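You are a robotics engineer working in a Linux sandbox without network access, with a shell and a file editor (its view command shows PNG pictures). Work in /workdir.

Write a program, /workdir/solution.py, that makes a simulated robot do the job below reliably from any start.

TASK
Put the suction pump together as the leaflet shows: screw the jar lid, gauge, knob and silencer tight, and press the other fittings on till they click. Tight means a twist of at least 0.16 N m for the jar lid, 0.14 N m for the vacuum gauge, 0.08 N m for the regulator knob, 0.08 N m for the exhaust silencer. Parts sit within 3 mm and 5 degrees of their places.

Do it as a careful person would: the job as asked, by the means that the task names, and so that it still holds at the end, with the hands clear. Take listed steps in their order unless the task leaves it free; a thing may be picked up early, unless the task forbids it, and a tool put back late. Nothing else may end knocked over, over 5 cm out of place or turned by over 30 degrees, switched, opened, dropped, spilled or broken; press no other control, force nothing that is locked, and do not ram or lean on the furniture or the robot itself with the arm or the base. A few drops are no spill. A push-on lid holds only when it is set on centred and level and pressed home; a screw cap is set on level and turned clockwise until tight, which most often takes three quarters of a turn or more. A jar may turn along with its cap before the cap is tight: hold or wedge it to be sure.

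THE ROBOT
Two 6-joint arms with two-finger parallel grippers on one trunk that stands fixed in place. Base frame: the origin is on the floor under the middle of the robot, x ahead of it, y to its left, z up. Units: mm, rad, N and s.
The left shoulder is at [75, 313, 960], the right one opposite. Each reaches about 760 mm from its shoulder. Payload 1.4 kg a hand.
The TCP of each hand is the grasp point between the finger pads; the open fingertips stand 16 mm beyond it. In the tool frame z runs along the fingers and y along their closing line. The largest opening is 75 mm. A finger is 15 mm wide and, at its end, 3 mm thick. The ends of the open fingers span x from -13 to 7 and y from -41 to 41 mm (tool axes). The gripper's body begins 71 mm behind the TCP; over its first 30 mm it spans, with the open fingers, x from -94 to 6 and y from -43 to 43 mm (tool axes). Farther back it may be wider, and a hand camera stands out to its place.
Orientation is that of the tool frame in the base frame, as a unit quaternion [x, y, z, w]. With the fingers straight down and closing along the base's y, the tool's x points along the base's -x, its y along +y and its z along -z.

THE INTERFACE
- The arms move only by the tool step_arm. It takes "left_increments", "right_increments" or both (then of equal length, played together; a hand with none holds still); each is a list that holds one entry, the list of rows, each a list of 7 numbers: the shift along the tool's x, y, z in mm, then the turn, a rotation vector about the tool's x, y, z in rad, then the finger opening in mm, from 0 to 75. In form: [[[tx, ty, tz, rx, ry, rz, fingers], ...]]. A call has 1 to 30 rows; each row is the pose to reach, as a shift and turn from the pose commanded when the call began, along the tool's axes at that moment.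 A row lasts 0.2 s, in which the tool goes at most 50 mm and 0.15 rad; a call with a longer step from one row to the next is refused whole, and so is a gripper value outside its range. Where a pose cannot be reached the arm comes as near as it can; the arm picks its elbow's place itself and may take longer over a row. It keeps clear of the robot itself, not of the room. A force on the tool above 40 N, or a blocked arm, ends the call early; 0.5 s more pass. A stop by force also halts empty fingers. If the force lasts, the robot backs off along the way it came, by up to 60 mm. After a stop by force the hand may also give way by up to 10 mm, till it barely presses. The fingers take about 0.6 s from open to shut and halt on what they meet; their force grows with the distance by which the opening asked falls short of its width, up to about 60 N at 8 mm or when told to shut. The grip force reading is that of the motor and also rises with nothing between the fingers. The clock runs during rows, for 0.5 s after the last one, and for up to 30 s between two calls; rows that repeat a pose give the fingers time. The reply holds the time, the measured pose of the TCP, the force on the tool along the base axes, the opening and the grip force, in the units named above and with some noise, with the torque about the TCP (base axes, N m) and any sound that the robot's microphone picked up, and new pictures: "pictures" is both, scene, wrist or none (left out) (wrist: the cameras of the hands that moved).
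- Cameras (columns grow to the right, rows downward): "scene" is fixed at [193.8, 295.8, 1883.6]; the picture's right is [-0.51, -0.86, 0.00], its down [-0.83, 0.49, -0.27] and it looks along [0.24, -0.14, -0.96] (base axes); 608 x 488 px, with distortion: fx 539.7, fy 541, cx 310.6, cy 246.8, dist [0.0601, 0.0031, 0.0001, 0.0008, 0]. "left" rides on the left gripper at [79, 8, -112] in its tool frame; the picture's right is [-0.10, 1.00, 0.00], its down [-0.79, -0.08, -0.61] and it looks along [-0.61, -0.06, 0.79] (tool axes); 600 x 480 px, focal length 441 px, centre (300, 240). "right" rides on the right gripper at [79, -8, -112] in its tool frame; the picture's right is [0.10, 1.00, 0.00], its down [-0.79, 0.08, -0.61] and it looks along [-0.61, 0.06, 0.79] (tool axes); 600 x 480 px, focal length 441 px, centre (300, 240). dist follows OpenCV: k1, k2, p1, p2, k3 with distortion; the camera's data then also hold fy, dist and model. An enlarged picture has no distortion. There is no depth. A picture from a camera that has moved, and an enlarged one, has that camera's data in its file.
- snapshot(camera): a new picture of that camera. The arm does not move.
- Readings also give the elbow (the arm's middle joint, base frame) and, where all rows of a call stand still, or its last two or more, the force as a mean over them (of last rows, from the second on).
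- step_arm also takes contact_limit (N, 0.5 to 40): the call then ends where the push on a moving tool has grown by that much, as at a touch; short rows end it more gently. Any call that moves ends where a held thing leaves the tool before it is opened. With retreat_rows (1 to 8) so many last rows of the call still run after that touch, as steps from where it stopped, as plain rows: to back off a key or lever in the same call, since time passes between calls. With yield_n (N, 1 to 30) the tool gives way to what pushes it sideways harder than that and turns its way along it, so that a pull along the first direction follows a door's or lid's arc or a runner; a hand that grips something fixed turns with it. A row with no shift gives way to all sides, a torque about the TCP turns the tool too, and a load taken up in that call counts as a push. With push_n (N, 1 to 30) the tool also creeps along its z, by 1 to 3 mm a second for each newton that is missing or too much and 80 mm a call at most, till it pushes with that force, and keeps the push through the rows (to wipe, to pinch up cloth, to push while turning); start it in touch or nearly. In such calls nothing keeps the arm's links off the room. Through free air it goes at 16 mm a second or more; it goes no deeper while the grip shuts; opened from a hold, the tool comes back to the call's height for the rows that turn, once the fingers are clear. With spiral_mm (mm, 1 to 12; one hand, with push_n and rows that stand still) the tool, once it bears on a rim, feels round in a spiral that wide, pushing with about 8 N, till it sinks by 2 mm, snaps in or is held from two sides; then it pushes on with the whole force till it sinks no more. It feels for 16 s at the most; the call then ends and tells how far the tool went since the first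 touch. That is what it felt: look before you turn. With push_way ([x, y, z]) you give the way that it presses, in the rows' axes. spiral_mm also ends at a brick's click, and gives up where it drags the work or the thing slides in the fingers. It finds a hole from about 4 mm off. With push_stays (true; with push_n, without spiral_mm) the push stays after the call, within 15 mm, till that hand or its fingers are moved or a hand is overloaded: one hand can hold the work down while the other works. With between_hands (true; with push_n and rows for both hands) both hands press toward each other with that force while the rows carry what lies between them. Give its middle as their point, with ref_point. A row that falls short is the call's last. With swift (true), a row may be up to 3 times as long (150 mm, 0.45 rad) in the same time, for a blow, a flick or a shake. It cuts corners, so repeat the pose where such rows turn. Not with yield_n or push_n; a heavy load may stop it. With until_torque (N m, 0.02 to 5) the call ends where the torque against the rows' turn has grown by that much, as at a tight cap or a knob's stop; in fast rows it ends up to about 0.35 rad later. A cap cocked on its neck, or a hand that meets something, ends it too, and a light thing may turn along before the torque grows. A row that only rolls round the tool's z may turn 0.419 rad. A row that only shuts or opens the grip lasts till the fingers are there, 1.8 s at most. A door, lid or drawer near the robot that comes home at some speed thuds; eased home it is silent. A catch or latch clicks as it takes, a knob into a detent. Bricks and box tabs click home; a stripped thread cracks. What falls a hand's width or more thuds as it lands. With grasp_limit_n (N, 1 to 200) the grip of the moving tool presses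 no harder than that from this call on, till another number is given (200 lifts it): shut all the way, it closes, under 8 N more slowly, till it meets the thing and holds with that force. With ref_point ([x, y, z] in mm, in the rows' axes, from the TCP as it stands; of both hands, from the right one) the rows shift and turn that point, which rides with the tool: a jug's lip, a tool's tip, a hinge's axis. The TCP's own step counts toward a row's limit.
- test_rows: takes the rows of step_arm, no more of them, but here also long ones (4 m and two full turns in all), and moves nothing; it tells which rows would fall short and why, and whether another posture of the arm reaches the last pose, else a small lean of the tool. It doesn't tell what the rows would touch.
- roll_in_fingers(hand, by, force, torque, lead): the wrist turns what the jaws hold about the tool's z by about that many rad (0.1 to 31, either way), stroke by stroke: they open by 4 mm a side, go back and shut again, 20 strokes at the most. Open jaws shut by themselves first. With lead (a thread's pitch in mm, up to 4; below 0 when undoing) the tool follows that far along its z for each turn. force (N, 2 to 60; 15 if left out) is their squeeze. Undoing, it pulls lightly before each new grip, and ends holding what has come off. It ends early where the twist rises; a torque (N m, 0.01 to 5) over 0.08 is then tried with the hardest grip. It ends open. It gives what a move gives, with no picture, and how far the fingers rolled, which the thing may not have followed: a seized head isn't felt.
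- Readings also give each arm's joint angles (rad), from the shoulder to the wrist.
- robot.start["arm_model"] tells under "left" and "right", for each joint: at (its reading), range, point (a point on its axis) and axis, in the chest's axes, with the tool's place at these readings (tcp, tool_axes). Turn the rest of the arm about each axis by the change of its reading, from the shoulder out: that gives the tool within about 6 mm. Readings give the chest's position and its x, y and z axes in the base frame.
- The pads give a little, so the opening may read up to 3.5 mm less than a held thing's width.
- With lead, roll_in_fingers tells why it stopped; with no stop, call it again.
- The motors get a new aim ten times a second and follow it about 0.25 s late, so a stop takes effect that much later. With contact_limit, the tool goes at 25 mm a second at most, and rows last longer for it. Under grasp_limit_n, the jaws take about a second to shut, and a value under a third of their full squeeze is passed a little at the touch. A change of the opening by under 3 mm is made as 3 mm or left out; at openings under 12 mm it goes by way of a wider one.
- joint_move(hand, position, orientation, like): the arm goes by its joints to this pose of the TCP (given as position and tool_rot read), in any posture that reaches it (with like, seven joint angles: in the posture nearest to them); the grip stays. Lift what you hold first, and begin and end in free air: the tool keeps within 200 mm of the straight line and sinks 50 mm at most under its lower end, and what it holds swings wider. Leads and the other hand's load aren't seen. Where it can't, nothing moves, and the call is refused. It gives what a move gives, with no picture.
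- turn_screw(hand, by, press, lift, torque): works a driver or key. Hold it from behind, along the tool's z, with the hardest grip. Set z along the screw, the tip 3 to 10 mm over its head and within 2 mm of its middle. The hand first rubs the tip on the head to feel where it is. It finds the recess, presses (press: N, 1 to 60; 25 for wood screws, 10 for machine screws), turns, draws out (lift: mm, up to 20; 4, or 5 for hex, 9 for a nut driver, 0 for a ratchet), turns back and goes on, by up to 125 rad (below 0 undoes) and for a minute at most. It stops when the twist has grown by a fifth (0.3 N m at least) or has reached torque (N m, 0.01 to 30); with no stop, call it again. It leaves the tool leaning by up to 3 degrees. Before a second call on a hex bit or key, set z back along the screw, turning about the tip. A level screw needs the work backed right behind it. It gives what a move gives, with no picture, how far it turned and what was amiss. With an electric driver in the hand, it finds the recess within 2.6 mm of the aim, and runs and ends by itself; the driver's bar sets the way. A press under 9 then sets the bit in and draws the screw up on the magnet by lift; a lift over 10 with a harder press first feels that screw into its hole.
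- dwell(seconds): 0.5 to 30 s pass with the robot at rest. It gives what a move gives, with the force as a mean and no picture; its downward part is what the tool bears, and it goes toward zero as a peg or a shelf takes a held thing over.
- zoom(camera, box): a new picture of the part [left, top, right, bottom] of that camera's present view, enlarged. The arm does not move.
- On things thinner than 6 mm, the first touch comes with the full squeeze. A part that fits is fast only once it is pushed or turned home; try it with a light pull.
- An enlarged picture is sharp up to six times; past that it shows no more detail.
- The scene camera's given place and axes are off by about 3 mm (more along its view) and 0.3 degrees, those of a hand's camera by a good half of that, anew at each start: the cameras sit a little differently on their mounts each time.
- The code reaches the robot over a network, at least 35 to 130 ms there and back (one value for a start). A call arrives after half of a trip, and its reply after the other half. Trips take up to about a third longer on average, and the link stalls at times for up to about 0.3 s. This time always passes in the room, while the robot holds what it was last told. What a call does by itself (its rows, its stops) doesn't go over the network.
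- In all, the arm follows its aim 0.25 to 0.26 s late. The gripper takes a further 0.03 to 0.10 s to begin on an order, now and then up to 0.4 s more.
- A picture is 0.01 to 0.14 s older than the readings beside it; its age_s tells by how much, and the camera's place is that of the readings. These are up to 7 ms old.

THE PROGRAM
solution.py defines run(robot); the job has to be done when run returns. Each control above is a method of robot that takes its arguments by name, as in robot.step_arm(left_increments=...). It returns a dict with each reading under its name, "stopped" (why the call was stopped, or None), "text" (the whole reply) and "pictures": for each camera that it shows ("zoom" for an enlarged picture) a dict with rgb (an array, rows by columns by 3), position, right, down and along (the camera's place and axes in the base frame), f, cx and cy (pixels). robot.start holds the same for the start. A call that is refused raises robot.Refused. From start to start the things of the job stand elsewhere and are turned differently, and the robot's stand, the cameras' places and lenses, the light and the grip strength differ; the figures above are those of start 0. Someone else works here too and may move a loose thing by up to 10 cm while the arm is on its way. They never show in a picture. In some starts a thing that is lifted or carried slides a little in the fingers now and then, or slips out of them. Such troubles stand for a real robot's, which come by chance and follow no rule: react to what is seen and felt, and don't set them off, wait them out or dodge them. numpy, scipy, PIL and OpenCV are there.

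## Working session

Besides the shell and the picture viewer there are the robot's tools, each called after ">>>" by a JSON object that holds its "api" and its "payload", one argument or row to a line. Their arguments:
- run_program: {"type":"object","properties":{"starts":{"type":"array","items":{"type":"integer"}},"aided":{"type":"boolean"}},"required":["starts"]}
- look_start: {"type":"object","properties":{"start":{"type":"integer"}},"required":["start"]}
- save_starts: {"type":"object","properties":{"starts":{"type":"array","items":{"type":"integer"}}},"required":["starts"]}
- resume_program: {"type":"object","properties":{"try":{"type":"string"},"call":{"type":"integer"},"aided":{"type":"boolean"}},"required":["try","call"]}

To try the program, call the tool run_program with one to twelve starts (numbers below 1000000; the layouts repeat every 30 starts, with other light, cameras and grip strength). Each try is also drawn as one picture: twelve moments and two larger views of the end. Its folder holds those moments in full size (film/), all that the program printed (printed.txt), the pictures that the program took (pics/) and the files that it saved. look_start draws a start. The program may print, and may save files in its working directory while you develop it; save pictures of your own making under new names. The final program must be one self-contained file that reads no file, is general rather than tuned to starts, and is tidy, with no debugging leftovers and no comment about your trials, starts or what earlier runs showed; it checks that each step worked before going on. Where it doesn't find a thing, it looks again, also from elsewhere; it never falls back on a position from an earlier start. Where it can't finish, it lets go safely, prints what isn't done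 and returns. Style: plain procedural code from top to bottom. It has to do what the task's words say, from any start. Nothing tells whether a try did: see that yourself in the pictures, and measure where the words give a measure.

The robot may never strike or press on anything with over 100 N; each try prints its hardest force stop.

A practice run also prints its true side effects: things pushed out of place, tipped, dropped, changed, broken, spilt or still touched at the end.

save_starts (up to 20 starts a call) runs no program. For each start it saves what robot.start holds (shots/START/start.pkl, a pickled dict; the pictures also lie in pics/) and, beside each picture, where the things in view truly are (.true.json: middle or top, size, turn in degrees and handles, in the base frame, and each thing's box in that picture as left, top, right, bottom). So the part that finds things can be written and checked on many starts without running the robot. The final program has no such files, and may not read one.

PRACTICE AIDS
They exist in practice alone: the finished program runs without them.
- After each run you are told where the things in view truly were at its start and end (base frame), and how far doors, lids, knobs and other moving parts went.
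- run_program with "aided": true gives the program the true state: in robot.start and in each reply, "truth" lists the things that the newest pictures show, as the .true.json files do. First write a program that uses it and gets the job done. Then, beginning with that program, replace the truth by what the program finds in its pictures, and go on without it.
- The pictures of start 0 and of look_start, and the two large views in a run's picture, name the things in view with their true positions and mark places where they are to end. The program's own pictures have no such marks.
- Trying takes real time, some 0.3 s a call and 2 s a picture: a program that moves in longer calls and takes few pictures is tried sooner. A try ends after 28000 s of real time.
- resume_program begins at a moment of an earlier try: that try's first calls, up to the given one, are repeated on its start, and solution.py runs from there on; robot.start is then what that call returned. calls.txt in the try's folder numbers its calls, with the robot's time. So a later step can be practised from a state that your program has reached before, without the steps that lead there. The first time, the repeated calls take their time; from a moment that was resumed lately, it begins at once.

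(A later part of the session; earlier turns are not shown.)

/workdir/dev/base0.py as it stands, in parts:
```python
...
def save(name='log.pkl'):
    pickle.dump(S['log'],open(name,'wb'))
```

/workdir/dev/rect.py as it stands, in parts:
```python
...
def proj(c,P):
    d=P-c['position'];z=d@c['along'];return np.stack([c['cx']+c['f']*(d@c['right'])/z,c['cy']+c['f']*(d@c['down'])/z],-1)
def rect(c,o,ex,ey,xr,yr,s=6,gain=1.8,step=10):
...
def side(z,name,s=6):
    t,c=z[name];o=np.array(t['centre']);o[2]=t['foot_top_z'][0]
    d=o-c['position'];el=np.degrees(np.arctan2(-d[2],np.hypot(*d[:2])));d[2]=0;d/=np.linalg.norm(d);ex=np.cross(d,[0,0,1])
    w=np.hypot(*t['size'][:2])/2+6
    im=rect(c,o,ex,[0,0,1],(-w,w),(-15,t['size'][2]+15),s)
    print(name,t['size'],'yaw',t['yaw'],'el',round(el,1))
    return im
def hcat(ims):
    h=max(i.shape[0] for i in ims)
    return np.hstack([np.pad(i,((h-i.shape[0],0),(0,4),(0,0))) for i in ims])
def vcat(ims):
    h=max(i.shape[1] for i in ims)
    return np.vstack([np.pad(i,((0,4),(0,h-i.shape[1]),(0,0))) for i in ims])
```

View /workdir/v/a.png

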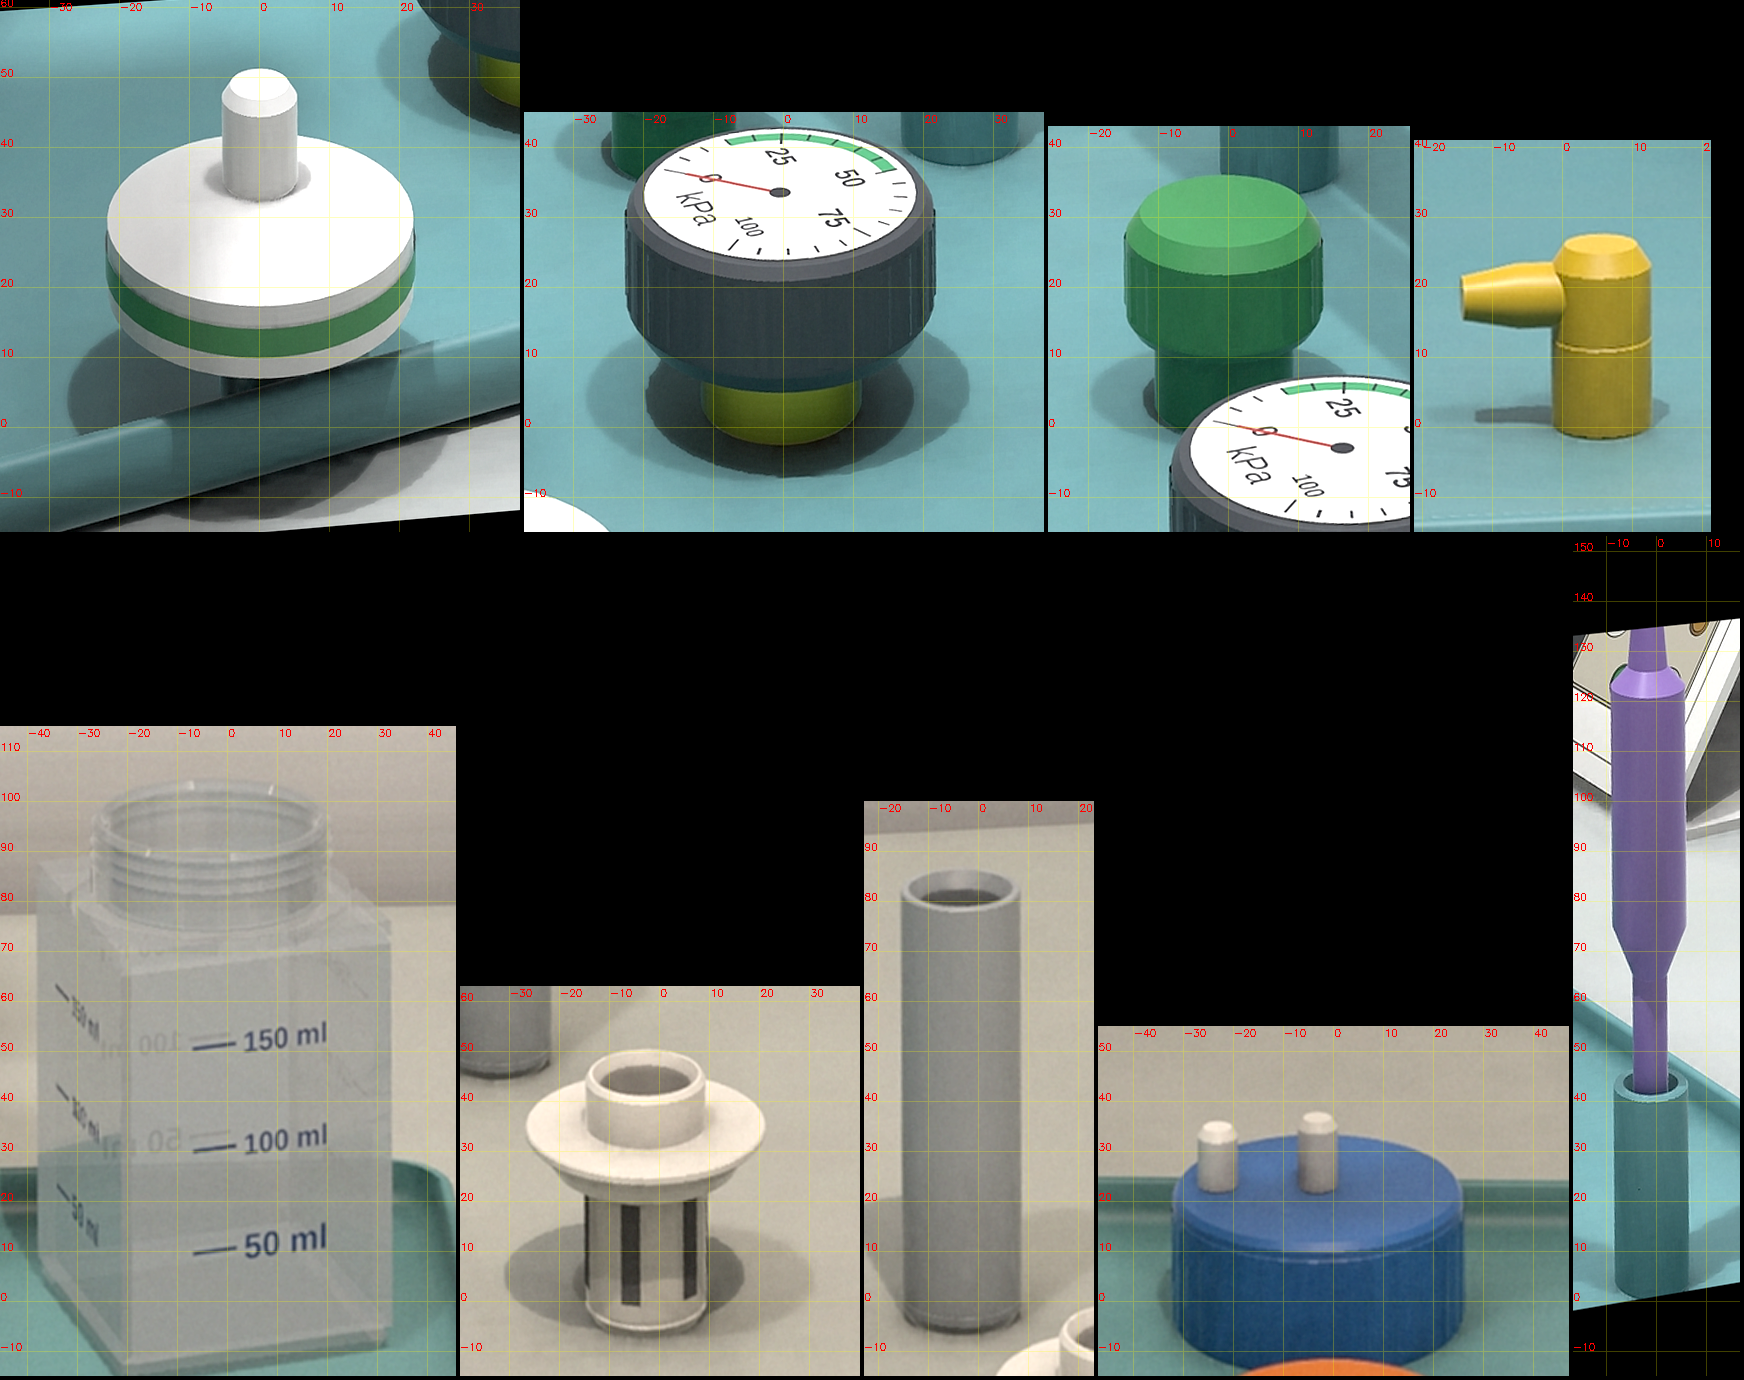

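```bash
cd /workdir; python3 - <<'EOF'
import sys;sys.path.insert(0,'dev')
from rect import *
z=pickle.load(open('runs/005_start10/z.pkl','rb'));z2=pickle.load(open('runs/005_start19/z.pkl','rb'));z0=pickle.load(open('runs/005_start0/z.pkl','rb'))
def top(z,name,h,xr,yr,s,gain=1.8,cam=None):
    t,c=z[name];a=np.radians(t['yaw']);o=np.array(t['centre']);o[2]=h;print(t)
    return rect(c,o,[np.cos(a),np.sin(a),0],[-np.sin(a),np.cos(a),0],xr,yr,s,gain)
def front(z,name,y,xr,yr,s,gain=1.8):
    t,c=z[name];a=np.radians(t['yaw']);o=np.array(t['centre']);o[2]=t['foot_top_z'][0];o[:2]+=y*np.array([-np.sin(a),np.cos(a)]);print(t)
    return rect(c,o,[np.cos(a),np.sin(a),0],[0,0,1],xr,yr,s,gain)
a=hcat([top(z0,'pump unit',845,(-55,140),(-80,80),5,1.5),top(z0,'pump unit',785,(-145,-40),(-80,80),5,3)])
b=hcat([front(z,'pump unit',65,(-145,145),(-10,140),4.5,2)])
Image.fromarray(vcat([a,b])).save('v/a.png')
a=hcat([front(z2,'carrying handle',0,(-60,60),(-5,80),6,2.5),top(z2,'link pipe',752,(-60,60),(-40,40),6)])
b=hcat([top(z0,'exhaust silencer',756,(-30,30),(-30,30),7),top(z2,'exhaust silencer',756,(-30,30),(-30,30),7),side(z2,'jar gasket',6),side(z2,'float ball',6)])
c=hcat([top(z0,'jar lid',784,(-35,35),(-35,35),5),top(z0,'collection jar',844,(-35,35),(-35,35),5),top(z0,'jar gasket',759,(-30,30),(-30,30),5),top(z0,'float cage',788,(-30,30),(-30,30),5)])
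Image.fromarray(vcat([a,b,c])).save('v/b.png')
EOF
```

```text
{'name': 'pump unit', 'centre': [487.0, 197.0, 799.0], 'size': [270.0, 150.0, 119.0], 'yaw': 84.0, 'tilt': 0, 'foot_top_z': [740.0, 859.0]}
{'name': 'pump unit', 'centre': [487.0, 197.0, 799.0], 'size': [270.0, 150.0, 119.0], 'yaw': 84.0, 'tilt': 0, 'foot_top_z': [740.0, 859.0]}
{'name': 'pump unit', 'centre': [507.0, 21.0, 799.0], 'size': [270.0, 150.0, 119.0], 'yaw': -164.0, 'tilt': 0, 'foot_top_z': [740.0, 859.0]}
{'name': 'carrying handle', 'centre': [496.0, -124.0, 777.0], 'size': [102.0, 18.0, 65.0], 'yaw': -97.0, 'tilt': 0, 'foot_top_z': [745.0, 810.0]}
{'name': 'link pipe', 'centre': [302.0, -132.0, 752.0], 'size': [100.0, 18.0, 48.0], 'yaw': 123.0, 'tilt': 97, 'foot_top_z': [740.0, 764.0]}
{'name': 'exhaust silencer', 'centre': [373.0, -70.0, 756.0], 'size': [25.0, 25.0, 40.0], 'yaw': -84.0, 'tilt': 90, 'foot_top_z': [742.0, 771.0]}
{'name': 'exhaust silencer', 'centre': [490.0, -215.0, 756.0], 'size': [25.0, 25.0, 40.0], 'yaw': 43.0, 'tilt': 90, 'foot_top_z': [744.0, 769.0]}
jar gasket [48.0, 48.0, 5.0] yaw -90.0 el 23.0
float ball [16.0, 16.0, 16.0] yaw -90.0 el 25.0
{'name': 'jar lid', 'centre': [441.0, 574.0, 764.0], 'size': [58.0, 58.0, 40.0], 'yaw': -91.0, 'tilt': 0, 'foot_top_z': [744.0, 784.0]}
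{'name': 'collection jar', 'centre': [541.0, 573.0, 794.0], 'size': [56.0, 56.0, 100.0], 'yaw': -91.0, 'tilt': 0, 'foot_top_z': [744.0, 844.0]}
{'name': 'jar gasket', 'centre': [445.0, 494.0, 756.0], 'size': [48.0, 48.0, 5.0], 'yaw': -91.0, 'tilt': 0, 'foot_top_z': [754.0, 759.0]}
{'name': 'float cage', 'centre': [619.0, 381.0, 764.0], 'size': [48.0, 48.0, 48.0], 'yaw': 95.0, 'tilt': 0, 'foot_top_z': [740.0, 788.0]}
```

View /workdir/v/a.png

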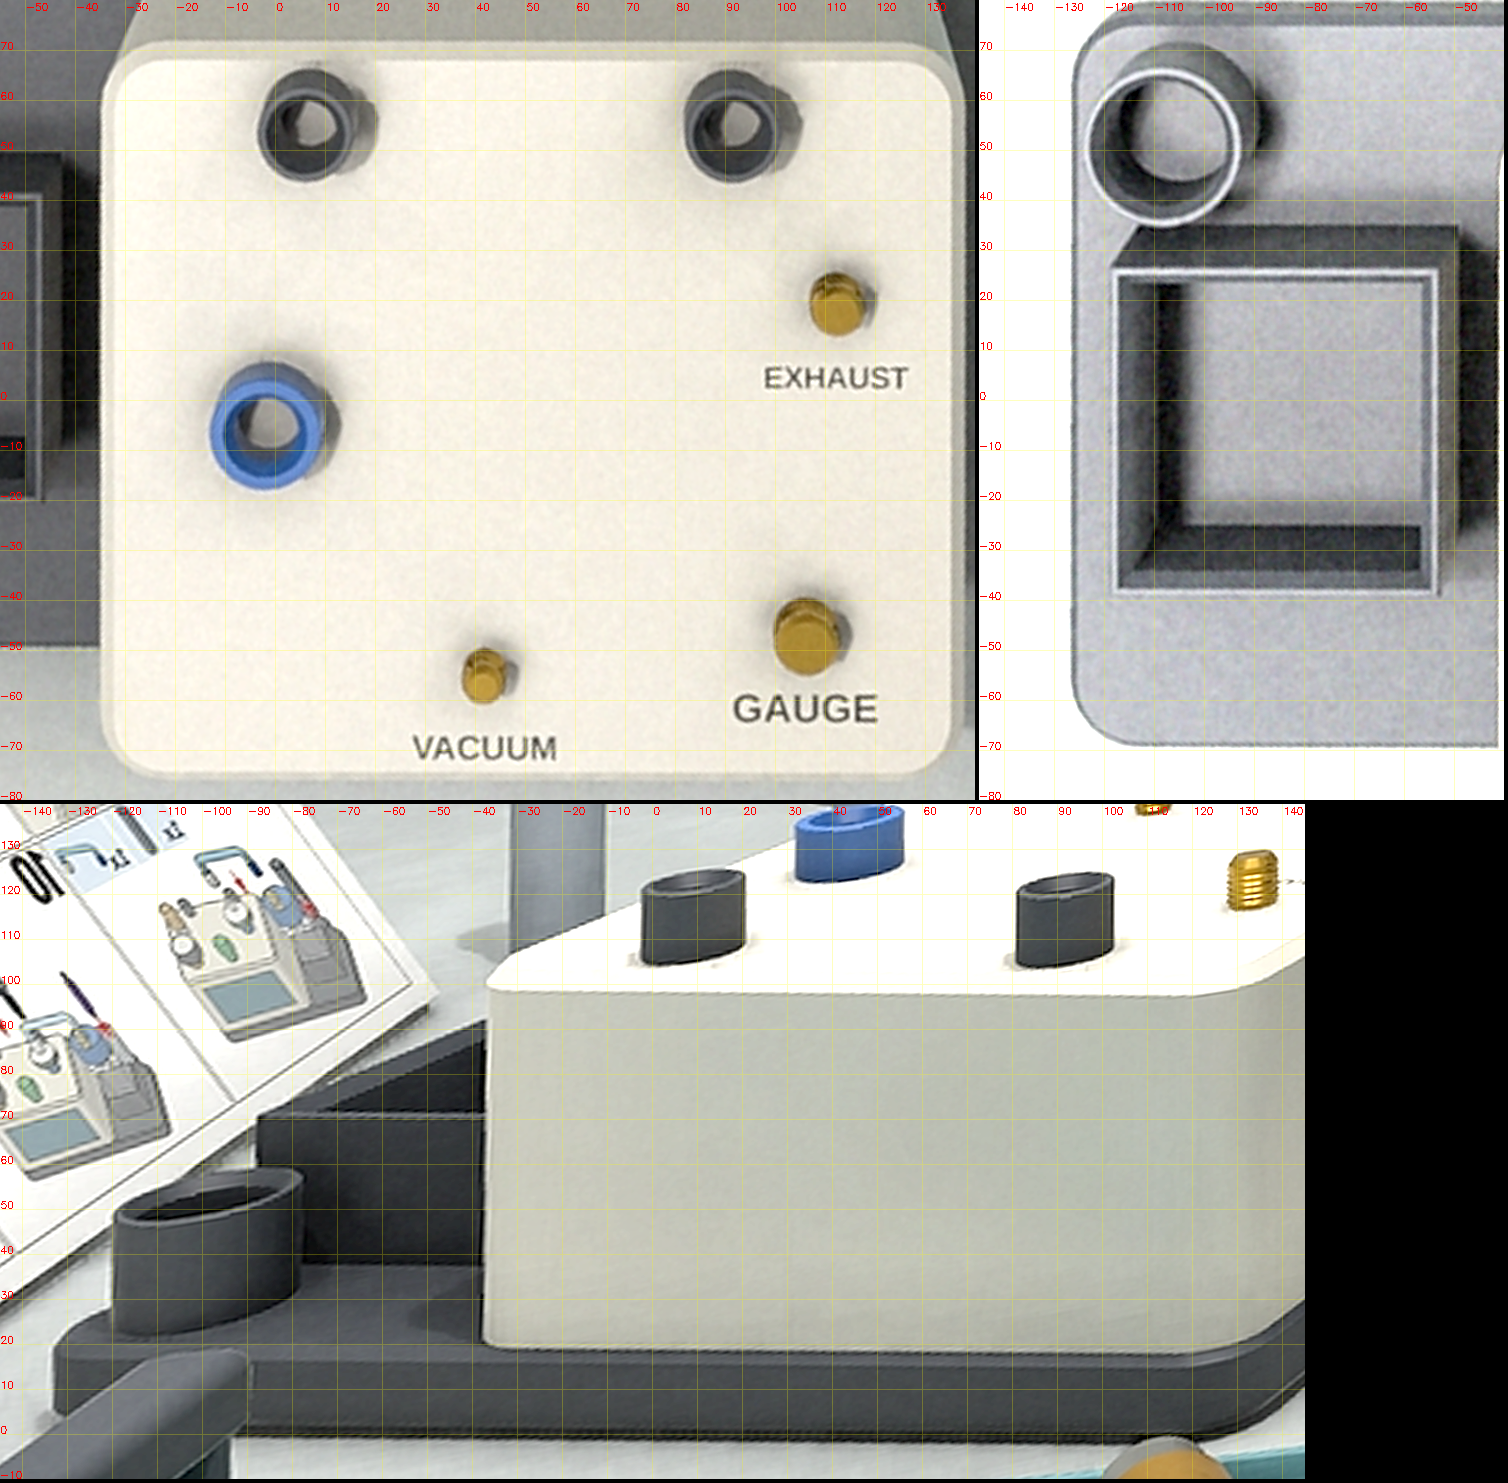

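View /workdir/v/b.png

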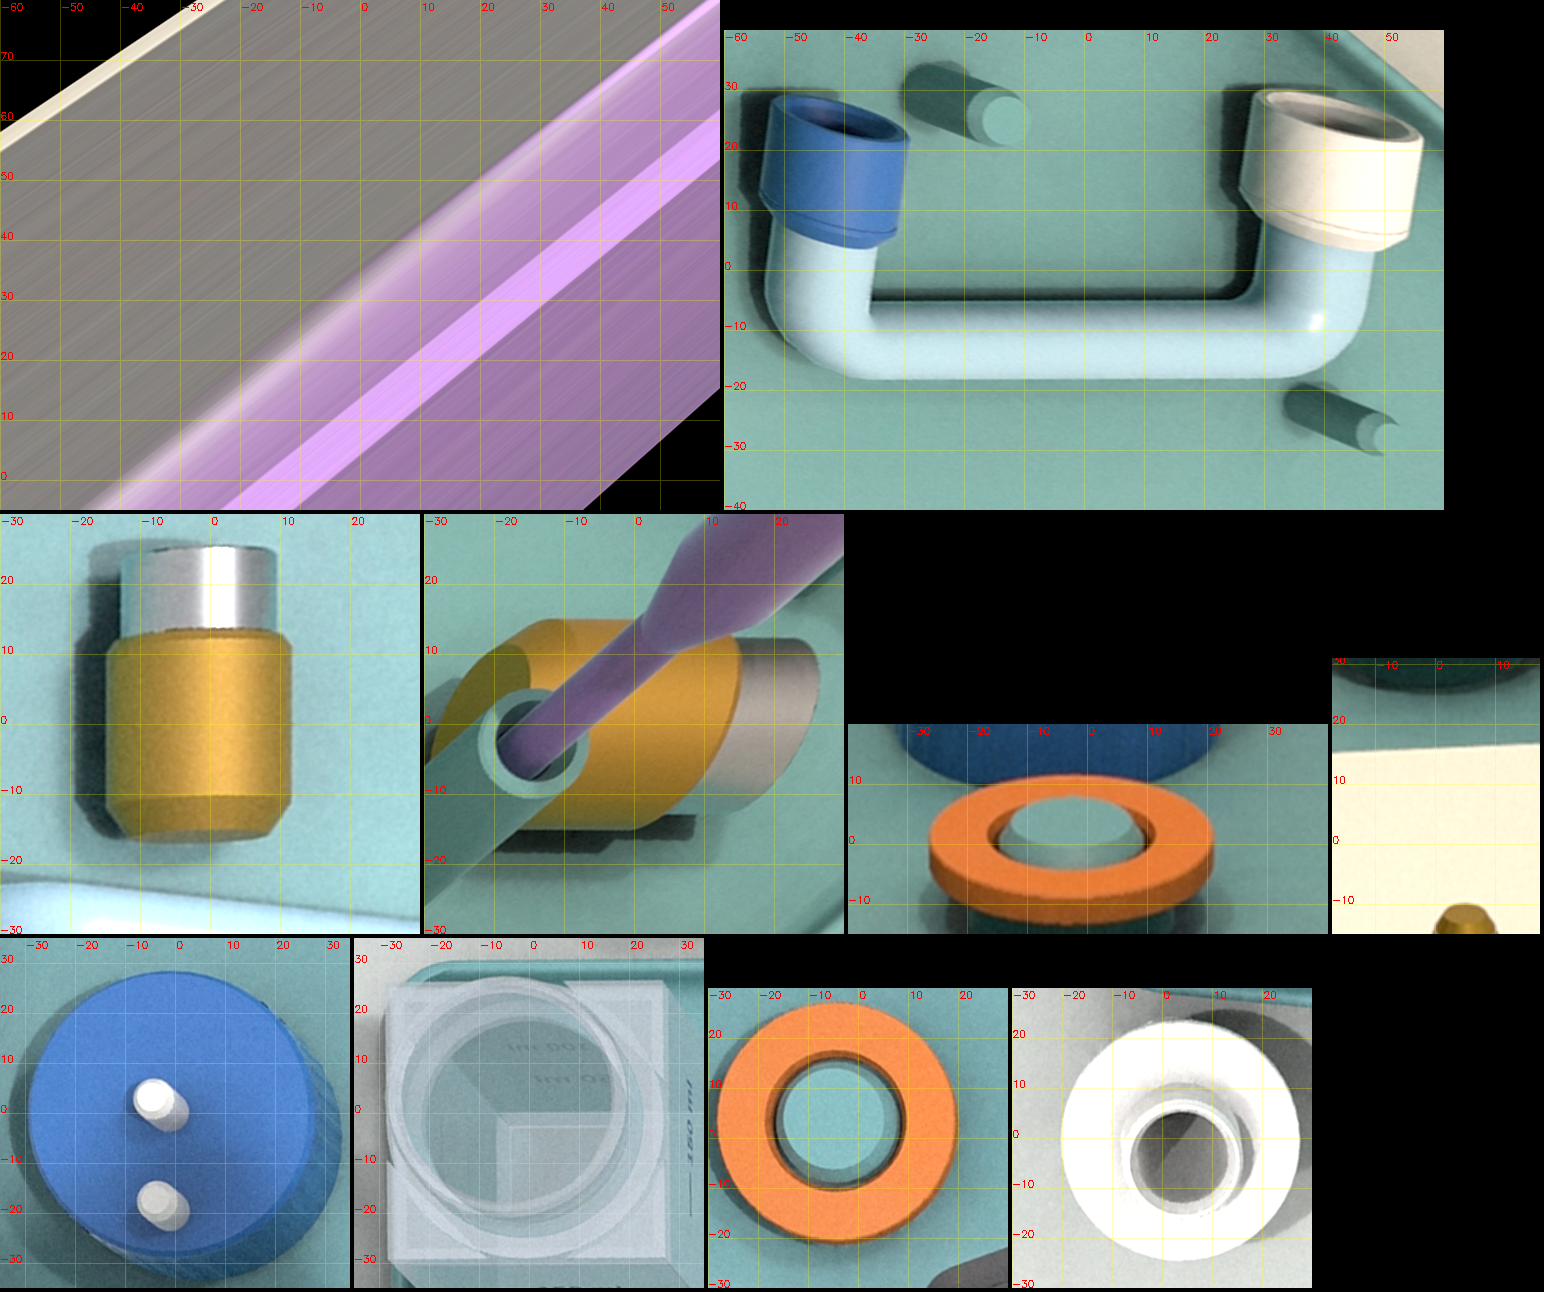

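```bash
cd /workdir; mkdir -p src; cat > src/a_geom.py <<'EOF'
"""Assembles the suction pump with two arms, guided by models fitted to the pictures.

Poses are 4 x 4 matrices in the base frame; lengths are in mm and angles in rad.
"""
import cv2
import numpy as np
from scipy.spatial.transform import Rotation

# ---------------------------------------------------------------- poses and arm kinematics

HANDS = ("left", "right")
SIDE = {"left": 1, "right": -1}
OTHER = {"left": "right", "right": "left"}
JOINT_LOW = np.array([-2.583, -1.536, 0.035, -1.536, 0.035, -2.059])
JOINT_HIGH = np.array([3.019, 2.059, 3.054, 1.536, 3.107, 2.059])
WRIST_TO_TCP = np.array([44.0, 0.0, 166.3])
FLANGE = np.array([[0.0, 0, 1], [0, 1, 0], [-1, 0, 0]])
DOWN = np.diag([-1.0, 1, -1])
UP = np.array([0.0, 0, 1])


def rot_x(a):
    c, s = np.cos(a), np.sin(a)
    return np.array([[1, 0, 0], [0, c, -s], [0, s, c]])


def rot_y(a):
    c, s = np.cos(a), np.sin(a)
    return np.array([[c, 0, s], [0, 1, 0], [-s, 0, c]])


def rot_z(a):
    c, s = np.cos(a), np.sin(a)
    return np.array([[c, -s, 0], [s, c, 0], [0, 0, 1]])


def rot_about(vector):
    return cv2.Rodrigues(np.array(vector, float))[0]


def rot_vector(R):
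    return Rotation.from_matrix(R).as_rotvec()


def pose(R=None, p=(0, 0, 0)):
    T = np.eye(4)
    if R is not None:
        T[:3, :3] = R
    T[:3, 3] = p
    return T


def inverse(T):
    return pose(T[:3, :3].T, -T[:3, :3].T @ T[:3, 3])


def apply(T, points):
    return np.asarray(points, float) @ T[:3, :3].T + T[:3, 3]


def shifted(T, shift):
    return pose(T[:3, :3], T[:3, 3] + shift)


def nudged(T, step):
    """T shifted by step[:3] and turned about its own origin by step[3:], in base axes."""
    return pose(rot_about(step[3:]) @ T[:3, :3], T[:3, 3] + step[:3])


def difference(A, B):
    """The step that nudges B to A."""
    return np.r_[A[:3, 3] - B[:3, 3], rot_vector(A[:3, :3] @ B[:3, :3].T)]


def unit(v):
    v = np.asarray(v, float)
    return v / (np.linalg.norm(v, axis=-1, keepdims=True) + 1e-12)


def length(v):
    return float(np.linalg.norm(v))


def heading(T):
    return np.arctan2(T[1, 0], T[0, 0])


def tilt(T):
    return np.arccos(np.clip(T[2, 2], -1, 1))


def wrapped(a, period=2 * np.pi):
    return (a + period / 2) % period - period / 2


def shoulder(hand):
    return np.array([60.0, 300.0 * SIDE[hand], 960.0])


def chain(hand, q):
    """The tool's pose, and a point on and the direction of each joint's axis."""
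    s = SIDE[hand]
    R1 = rot_z(-s * q[0])
    R2 = R1 @ rot_y(q[1])
    R3 = R2 @ rot_y(q[2] - np.pi / 2)
    R4 = R3 @ rot_y(q[3])
    R5 = R4 @ rot_z(s * (q[4] - np.pi / 2))
    R6 = R5 @ rot_x(-s * q[5]) @ FLANGE
    links = [shoulder(hand), R1[:, 0] * 20, R2[:, 2] * 264, R3 @ (245, 0, 60), R4[:, 0] * 74, np.zeros(3)]
    points = np.cumsum(links, axis=0)
    axes = np.array([-s * UP, R1[:, 1], R1[:, 1], R1[:, 1], s * R4[:, 2], -s * R5[:, 0]])
    return pose(R6, points[5] + R6 @ WRIST_TO_TCP), points, axes


def forward(hand, q):
    return chain(hand, q)[0]


def jacobian(hand, q):
    T, points, axes = chain(hand, q)
    return np.vstack([np.cross(axes, T[:3, 3] - points).T, axes.T])


def joints_for(hand, T):
    """Joint angles for one tool pose or a stack of them; NaN where the arm is too short."""
    s = SIDE[hand]
    R = T[..., :3, :3]
    w = T[..., :3, 3] - R @ WRIST_TO_TCP - shoulder(hand)
    swing = np.arctan2(w[..., 1], w[..., 0])
    M = R @ FLANGE.T
    c, n = np.cos(swing)[..., None], np.sin(swing)[..., None]
    ahead, across = c * M[..., 0, :] + n * M[..., 1, :], c * M[..., 1, :] - n * M[..., 0, :]
    pitch = np.arctan2(-M[..., 2, 0], ahead[..., 0])
    r = np.hypot(w[..., 0], w[..., 1]) - 20 - 74 * np.cos(pitch)
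    z = w[..., 2] + 74 * np.sin(pitch)
    upper, fore = 264, np.hypot(245, 60)
    cosine = (r * r + z * z - upper ** 2 - fore ** 2) / (2 * upper * fore)
    bend = np.arccos(np.where(np.abs(cosine) < 1, cosine, np.nan))
    q2 = np.arctan2(r, z) - np.arctan2(fore * np.sin(bend), upper + fore * np.cos(bend))
    q3 = bend + np.arctan2(60, 245)
    q5 = np.pi / 2 + s * np.arcsin(np.clip(across[..., 0], -1, 1))
    q6 = s * np.arctan2(across[..., 2], across[..., 1])
    return np.stack([-s * swing, q2, q3, pitch - q2 - q3 + np.pi / 2, q5, q6], -1)

EOF
cat > dev/mesh0.py <<'EOF'
import sys
exec(open('/workdir/src/a_geom.py').read())
np.set_printoptions(precision=3,suppress=True,linewidth=200)
def loft(rings, colours):
    rings=np.array(rings,float);m,n=rings.shape[:2]
    nxt=np.roll(rings,-1,1)
    quads=np.stack([rings[:-1],nxt[:-1],nxt[1:],rings[1:]],2).reshape(-1,4,3)
    normals=unit(np.cross(quads[:,2]-quads[:,0],quads[:,3]-quads[:,1]))
    colour=np.repeat(colours,n)
    idx=np.arange((m-1)*n).reshape(m-1,n)
    a=np.vstack([rings[1:-1].reshape(-1,3),rings[:-1].reshape(-1,3)])
    b=np.vstack([nxt[1:-1].reshape(-1,3),rings[1:].reshape(-1,3)])
    faces=np.vstack([np.c_[idx[1:].ravel(),idx[:-1].ravel()],np.c_[np.roll(idx,1,1).ravel(),idx.ravel()]])
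    sharp=((normals[faces[:,0]]*normals[faces[:,1]]).sum(1)<0.9)|(colour[faces[:,0]]!=colour[faces[:,1]])
    return dict(quads=quads,normals=normals,colour=colour,a=a,b=b,faces=faces,sharp=sharp)
def lathe(prof,col,at=(0,0,0),n=32):
    t=np.arange(n)*2*np.pi/n;k=1+(np.pi/n)**2/3
    return loft([np.c_[k*r*np.cos(t),k*r*np.sin(t),np.full(n,z)]+at for r,z in prof],[col]*(len(prof)-1))
def slab(hx,hy,rad,prof,col,at=(0,0,0)):
    k=6 if rad else 1
    t=(np.arange(4)[:,None]*np.pi/2+np.linspace(0,np.pi/2,k)).ravel()
    sg=np.repeat([[1,1],[-1,1],[-1,-1],[1,-1]],k,0)
    rings=[]
    for inset,z in prof:
        if inset is None: xy=np.zeros((4*k,2))
        else:
            r=max(rad-inset,0) if rad else 0;xy=sg*[hx-inset-r,hy-inset-r]+r*np.c_[np.cos(t),np.sin(t)]
        rings.append(np.c_[xy,np.full(4*k,z)]+at)
    return loft(rings,[col]*(len(prof)-1))
def join(ls):
    off=np.cumsum([0]+[len(l['quads']) for l in ls])
    s={k:np.concatenate([l[k]+(o if k=='faces' else 0) if k=='faces' else l[k] for l,o in zip(ls,off)]) for k in ls[0]}
    s['groups']=list(zip(off[:-1],off[1:]));return s
def cast(solids,rays):
    depth=np.full(len(rays),1e9);col=np.full(len(rays),-1)
    for s,T in solids:
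        Q=apply(T,s['quads']);N=s['normals']@T[:3,:3].T;off=(N*Q[:,0]).sum(1)
        for i,j in s['groups']:
            q=Q[i:j];z=q[...,2]
            if z.max()<5: continue
            sel=np.arange(len(rays))
            if z.min()>5:
                uv=(q[...,:2]/z[...,None]).reshape(-1,2)
                sel=np.flatnonzero(((rays[:,:2]>=uv.min(0))&(rays[:,:2]<=uv.max(0))).all(1))
            f=i+np.flatnonzero(off[i:j]<0)
            if not len(sel) or not len(f): continue
            E=np.cross(Q[f],np.roll(Q[f],-1,1))
            r=rays[sel];ins=r@E[:,0].T<=1e-9
            for k in (1,2,3): ins&=r@E[:,k].T<=1e-9
            ri,fi=np.nonzero(ins);fi=f[fi];ri=sel[ri]
            d=off[fi]/(N[fi]*rays[ri]).sum(1)
            o=np.argsort(-d);o=o[(d[o]>0)&(d[o]<depth[ri[o]])]
            depth[ri[o]]=d[o];col[ri[o]]=s['colour'][fi[o]]
    return depth,col
def outline(view,s,T,solids,spacing=4):
    eye=inverse(T)[:3,3]
    front=((eye-s['quads'][:,0])*s['normals']).sum(1)>0
    f0,f1=front[s['faces']].T
    e=np.flatnonzero((f0!=f1)|(f0&f1&s['sharp']))
    a,b=apply(T,s['a'][e]),apply(T,s['b'][e])
    ok=(a[:,2]>20)&(b[:,2]>20);e,a,b=e[ok],a[ok],b[ok]
    d=(b[:,:2]/b[:,2:]-a[:,:2]/a[:,2:])*view['f'];L=np.linalg.norm(d,axis=1)+1e-9
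    cum=np.cumsum(L);at=np.arange(spacing/2,cum[-1],spacing);k=np.searchsorted(cum,at);t=1-(cum[k]-at)/L[k]
    P=a[k]+(b[k]-a[k])*t[:,None];tan=d[k]/L[k,None];e=e[k]
    nrm=np.c_[-tan[:,1],tan[:,0]]*np.where(f0[e],1,-1)[:,None]
    uv=P[:,:2]/P[:,2:]*view['f']+view['c']
    h,w=view['rgb'].shape[:2]
    ok=(uv[:,0]>4)&(uv[:,1]>4)&(uv[:,0]<w-5)&(uv[:,1]<h-5)
    e,t,P,nrm,uv=e[ok],t[ok],P[ok],nrm[ok],uv[ok]
    rays=P/P[:,2:];rays[:,:2]+=nrm*1e-5
    depth,col=cast(solids,rays)
    ok=depth>P[:,2]-0.5
    if 'mask' in view: ok&=~view['mask'][uv[:,1].astype(int),uv[:,0].astype(int)]
    cin=s['colour'][np.where(f0[e],s['faces'][e,0],s['faces'][e,1])]
    return dict(e=e[ok],t=t[ok],P=P[ok],n=nrm[ok],uv=uv[ok],cin=cin[ok],cout=col[ok])
def mkview(p):
    R=np.c_[p['right'],p['down'],p['along']];U,_,V=np.linalg.svd(R)
    return dict(rgb=p['rgb'],T=pose(U@V,p['position']),f=p['f'],c=np.array([p['cx'],p['cy']])-0.5,log=np.log(cv2.GaussianBlur(p['rgb'].astype(np.float32),(0,0),0.7)+8))
def profiles(view,o,L):
    d=np.arange(-L,L+1);tan=np.c_[o['n'][:,1],-o['n'][:,0]]
    acc=0
    for k in (-1.3,0,1.3):
        g=(o['uv'][:,None]+k*tan[:,None]+o['n'][:,None]*d[None,:,None]).astype(np.float32)
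        acc=acc+cv2.remap(view['log'],g[...,0],g[...,1],cv2.INTER_LINEAR,borderMode=cv2.BORDER_REPLICATE)/3
    g=np.linalg.norm(acc[:,2:]-acc[:,:-2],axis=2)
    pk=(g[:,1:-1]>=g[:,:-2])&(g[:,1:-1]>g[:,2:])
    den=g[:,:-2]+g[:,2:]-2*g[:,1:-1]
    sub=np.where(pk,(g[:,:-2]-g[:,2:])/(2*den-1e-9),0)
    gg=g[:,1:-1]
    return d[2:-2]+sub,pk*gg**2/(gg**2+0.15**2)*(gg>0.05)
def draw(view,os,scale=2,gain=1.6):
    im=cv2.resize(np.clip(255*(view['rgb']/255*gain)**0.8,0,255).astype(np.uint8),None,fx=scale,fy=scale,interpolation=cv2.INTER_CUBIC)
    for o in os:
        for u in (o['uv']+0.5)*scale: im[int(u[1]),int(u[0])]=(255,0,0) ; im[int(u[1]),int(u[0])-1]=(255,0,0)
    return im
PP=dict(bz=18,br=16,bc=2,x0=-40,x1=130,hy=73,r=16,top=103,tc=3,h1x=3,h2x=88,hyy=57,hr=10,hh=16,hm=9,hi=6,hc=3,fx=-5,fy=0,fr=11,fh=12,fm=8.5,fi=5.7,fc=3,
 kx=37,ky=-50,kr=4,kh=10,gx=102,gy=-43,gr=6.5,gh=10,ex=108,ey=22,er=5.5,eh=10,px=-88,py=0,po=32.5,pz=53,pm=1,pi=3.7,pc=3,sx=-112,sy=56,sr=15.5,sz=43,sm=14.5,si=12.3,sc=2.5)
def pump(p):
    g=type('o',(),p)
    def sock(r,m,i,c,h,at,col): return lathe([(r,0),(r,h),(m,h),(i,h-c),(i,0)],col,at)
    def stud(r,h,x,y): return lathe([(r,0),(r,h-1.5),(r-1.5,h),(0,h)],3,(x,y,g.top))
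    return join([slab(135,75,g.br,[(None,0),(0,0),(0,g.bz-g.bc),(g.bc,g.bz),(None,g.bz)],0),
      slab((g.x1-g.x0)/2,g.hy,g.r,[(None,g.bz),(0,g.bz),(0,g.top-g.tc),(g.tc,g.top),(None,g.top)],1,((g.x0+g.x1)/2,0,0)),
      sock(g.hr,g.hm,g.hi,g.hc,g.hh,(g.h1x,g.hyy,g.top),0),sock(g.hr,g.hm,g.hi,g.hc,g.hh,(g.h2x,g.hyy,g.top),0),
      sock(g.fr,g.fm,g.fi,g.fc,g.fh,(g.fx,g.fy,g.top),2),sock(g.sr,g.sm,g.si,g.sc,g.sz-g.bz,(g.sx,g.sy,g.bz),0),
      stud(g.kr,g.kh,g.kx,g.ky),stud(g.gr,g.gh,g.gx,g.gy),stud(g.er,g.eh,g.ex,g.ey),
      slab(g.po,g.po,0,[(0,g.bz),(0,g.pz),(g.pm,g.pz),(g.pi,g.pz-g.pc),(g.pi,g.bz)],0,(g.px,g.py,0))])
def jac(view,o):
    P=o['P'];g=np.c_[o['n'],-(o['n']*P[:,:2]).sum(1)/P[:,2]]*view['f']/P[:,2:]
    return g
def soft(d,w,pred,sig):
    k=w*np.exp(-0.5*((d-pred[:,None])/sig)**2);s=k.sum(1)+1e-9
    return (k*d).sum(1)/s,s/(s+0.15)
def fit(view,s,T,sigs=(12,8,5,3,2,1.2,0.8)):
    for sig in sigs:
        o=outline(view,s,T,[(s,T)])
        d,w=profiles(view,o,int(2.5*sig+4));g=jac(view,o)
        J=np.c_[g,np.cross(o['P']-T[:3,3],g)];x=np.zeros(6)
        for it in range(8):
            m,W=soft(d,w,J@x,sig)
            x=np.linalg.solve(J.T@(J*W[:,None])+np.diag([.3,.3,.3,3000,3000,3000])*sig**2,J.T@(W*m))
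        T=nudged(T,x)
    return T,o,W,m-J@x
EOF
cat > dev/fit1.py <<'EOF'
exec(open('/workdir/dev/mesh0.py').read())
import pickle,time
from PIL import Image
from rect import hcat,vcat
log=[l for l in pickle.load(open('runs/003_start12/log.pkl','rb')) if l['r'].get('pictures')]
s=pump(PP);W=pose(rot_z(np.radians(84)),(529,104,740))
mask={}
for h in HANDS:
    m=np.percentile([l['r']['pictures'][h]['rgb'].max(2) for l in log if l['h']==h],75,axis=0)<70
    mask[h]=cv2.dilate(m.astype(np.uint8),np.ones((9,9),np.uint8))>0
out=[];ims=[]
for l in log:
    h=l['h'];v=mkview(l['r']['pictures'][h]);v['mask']=mask[h];T=inverse(v['T'])@W
    o=outline(v,s,T,[(s,T)])
    gx=cv2.Sobel(v['log'].mean(2),cv2.CV_32F,1,0);gy=cv2.Sobel(v['log'].mean(2),cv2.CV_32F,0,1);mg=gx*gx+gy*gy+0.3**2
    c2=cv2.GaussianBlur((gx*gx-gy*gy)/mg*~mask[h],(0,0),3);s2=cv2.GaussianBlur(2*gx*gy/mg*~mask[h],(0,0),3)
    best=(-1,)
    sh=np.stack(np.meshgrid(np.arange(-60,61,3),np.arange(-60,61,3)),-1).reshape(-1,2)
    for a in np.arange(-.1,.11,.025):
        uv=(o['uv']-v['c'])@rot_z(a)[:2,:2].T+v['c']
        u=np.clip((uv[None]+sh[:,None]).astype(int),0,[599,479])
        sc=(c2[u[...,1],u[...,0]]*(o['n'][:,0]**2-o['n'][:,1]**2)+s2[u[...,1],u[...,0]]*2*o['n'][:,0]*o['n'][:,1]).mean(1)
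        if sc.max()>best[0]: best=(sc.max(),a,sh[sc.argmax()])
    T=pose(rot_about([-best[2][1]/441*.9,best[2][0]/441*.9,best[1]]))@T
    T,o,w,r=fit(v,s,T,(6,4,3,2,1.2,0.8))
    out.append((l,v,T));print(h,best[1:],round(w.mean(),2),end=' | ')
    ims.append(draw(v,[o],1.5))
pickle.dump(out,open('dev/fit1.pkl','wb'))
Image.fromarray(vcat([hcat([ims[2],ims[7]])])).save('v/a.png')
EOF
time PYTHONPATH=dev python3 dev/fit1.py | sed 's/np.float64//g; s/array//g; s/0000000*[0-9]*//g; s/9999999*[0-9]*//g'
```

```text
Traceback (most recent call last):
  File "/workdir/dev/fit1.py", line 1, in <module>
    exec(open('/workdir/dev/mesh0.py').read())
    ~~~~^^^^^^^^^^^^^^^^^^^^^^^^^^^^^^^^^^^^^^
  File "<string>", line 2, in <module>
  File "<string>", line 5, in <module>
ModuleNotFoundError: No module named 'cv2'

real	0m0.035s
user	0m0.028s
sys	0m0.006s
```

View /workdir/v/a.png

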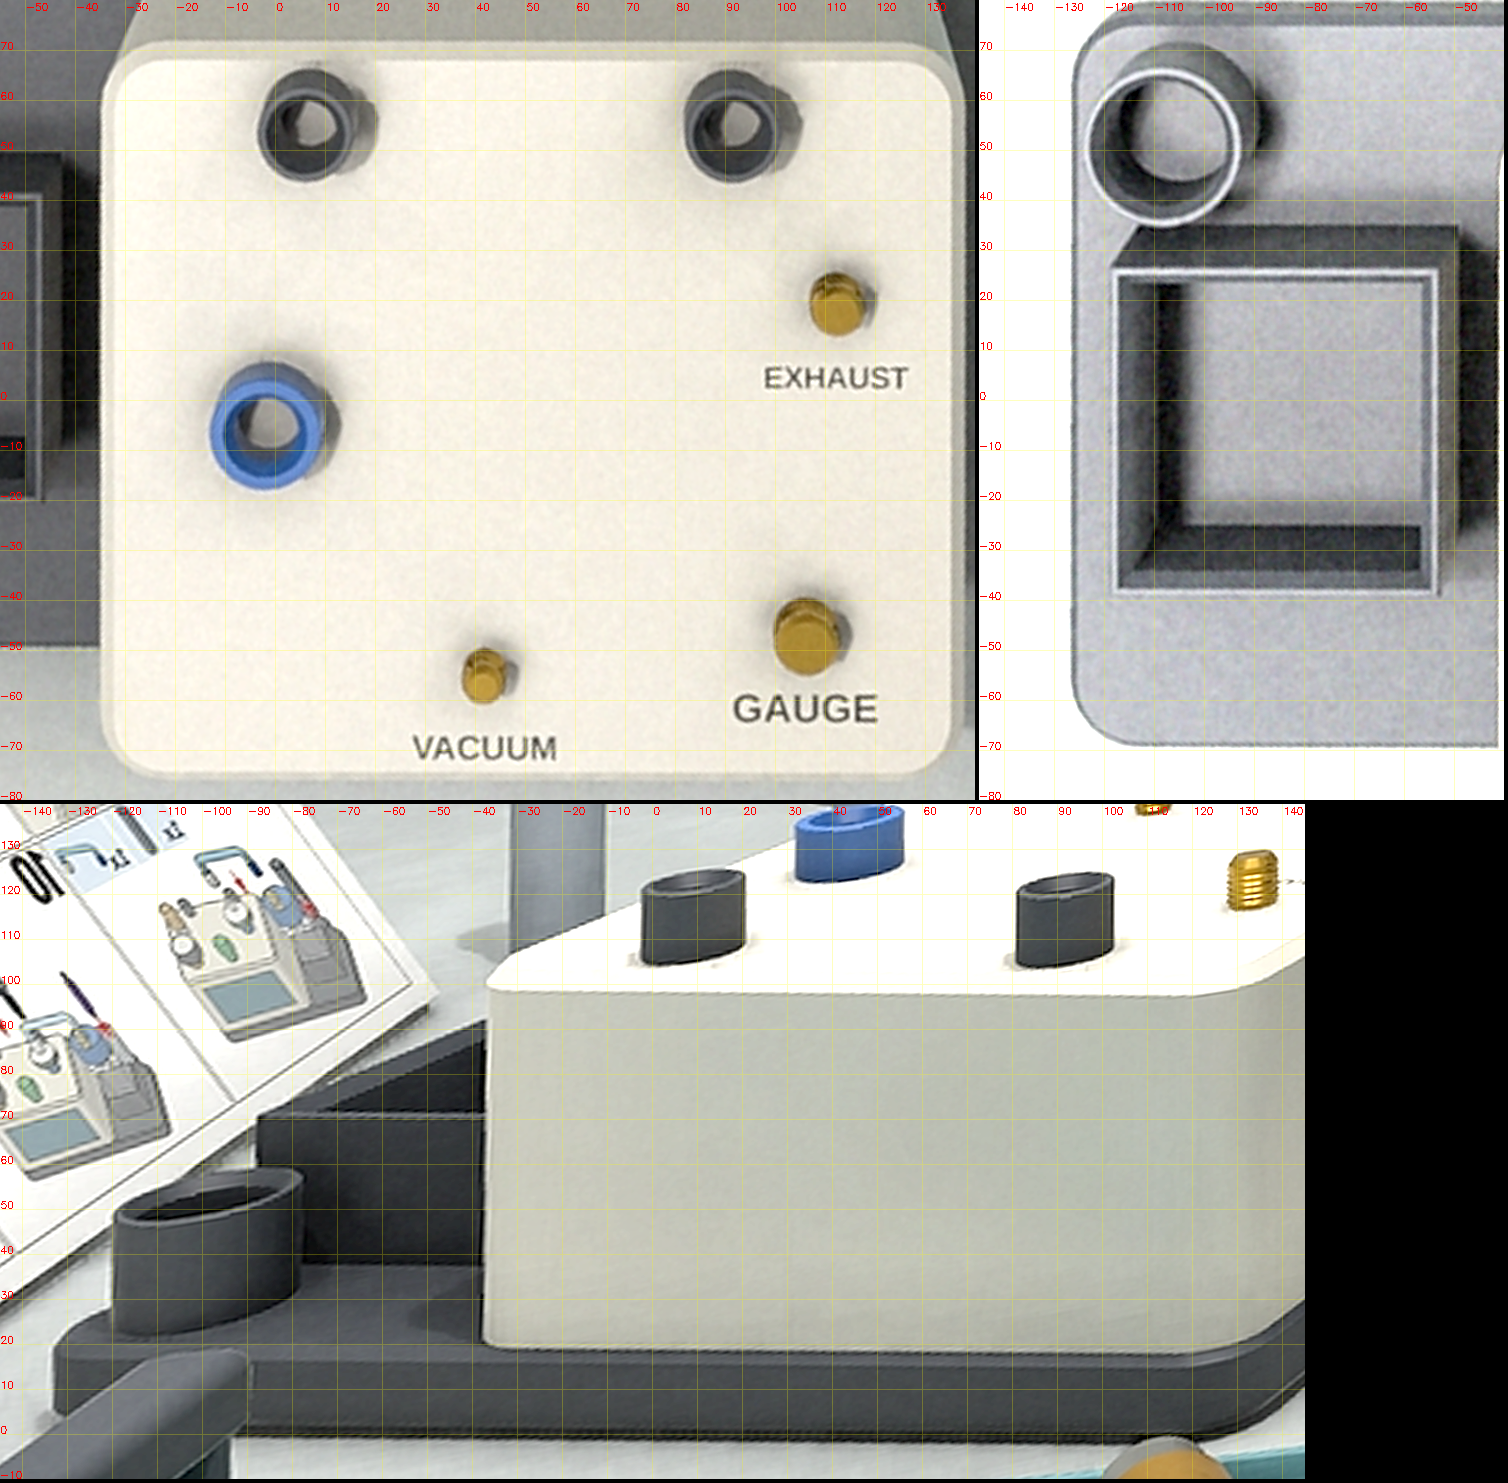

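```bash
cd /workdir; echo $PYTHONPATH; time python3 dev/fit1.py | sed 's/np.float64//g; s/array//g; s/0000000*[0-9]*//g; s/9999999*[0-9]*//g'
```

```text
left ((-2.7755575615628914e-17), ([6, 9])) 0.6 | left ((-0.025), ([-9,  9])) 0.64 | left ((-2.7755575615628914e-17), ([12,  9])) 0.61 | left ((-2.7755575615628914e-17), ([ 0, 12])) 0.57 | left ((-2.7755575615628914e-17), ([15, 24])) 0.61 | left ((-0.025), ([ 6, 21])) 0.57 | left ((-2.7755575615628914e-17), ([18, -3])) 0.67 | left ((-2.7755575615628914e-17), ([12, -6])) 0.62 | left ((0.024), ([ 3, 12])) 0.62 | left ((0.024), ([ 6, 15])) 0.62 | left ((0.024), ([ 3, 12])) 0.57 | left ((-0.025), ([-6,  3])) 0.6 | left ((-0.025), ([-3, 15])) 0.59 | left ((-0.025), ([-3, 15])) 0.58 | left ((-2.7755575615628914e-17), ([-6, 12])) 0.62 | left ((-0.025), ([-9, 15])) 0.62 | left ((-0.025), ([-6,  6])) 0.58 | left ((0.024), ([12,  3])) 0.61 | left ((0.024), ([18, 15])) 0.62 | left ((-2.7755575615628914e-17), ([ 6, 15])) 0.58 | left ((-2.7755575615628914e-17), ([12, -3])) 0.6 | left ((0.024), ([ 3, 21])) 0.57 | right ((-0.05), ([-6, 12])) 0.6 | right ((-0.025), ([12, -9])) 0.54 | right ((-0.05), ([21,  0])) 0.61 | right ((-0.025), ([ 15, -12])) 0.6 | right ((-0.025), ([-6, -3])) 0.62 | right ((-2.7755575615628914e-17), ([15, -9])) 0.54 | right ((-0.025), ([ 12, -18])) 0.6 | right ((-0.1), ([-3,  3])) 0.6 | right ((-0.05), ([-9,  3])) 0.55 | right ((-0.025), ([18,  3])) 0.63 | right ((-0.025), ([21, -6])) 0.59 | right ((-0.025), ([  9, -15])) 0.54 | right ((-0.05), ([-6, -3])) 0.61 | right ((-0.05), ([-6, -6])) 0.58 | right ((-0.075), ([-6,  0])) 0.58 | right ((-0.05), ([  3, -15])) 0.53 | right ((-0.025), ([ -3, -12])) 0.62 | right ((-0.05), ([-18,   6])) 0.59 | right ((-0.025), ([-9, 15])) 0.59 | right ((-0.025), ([-3, -6])) 0.59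 | right ((-0.05), ([  9, -15])) 0.55 | right ((-0.025), ([18, -3])) 0.53 | 
real	0m23.940s
user	0m21.942s
sys	0m2.088s
```

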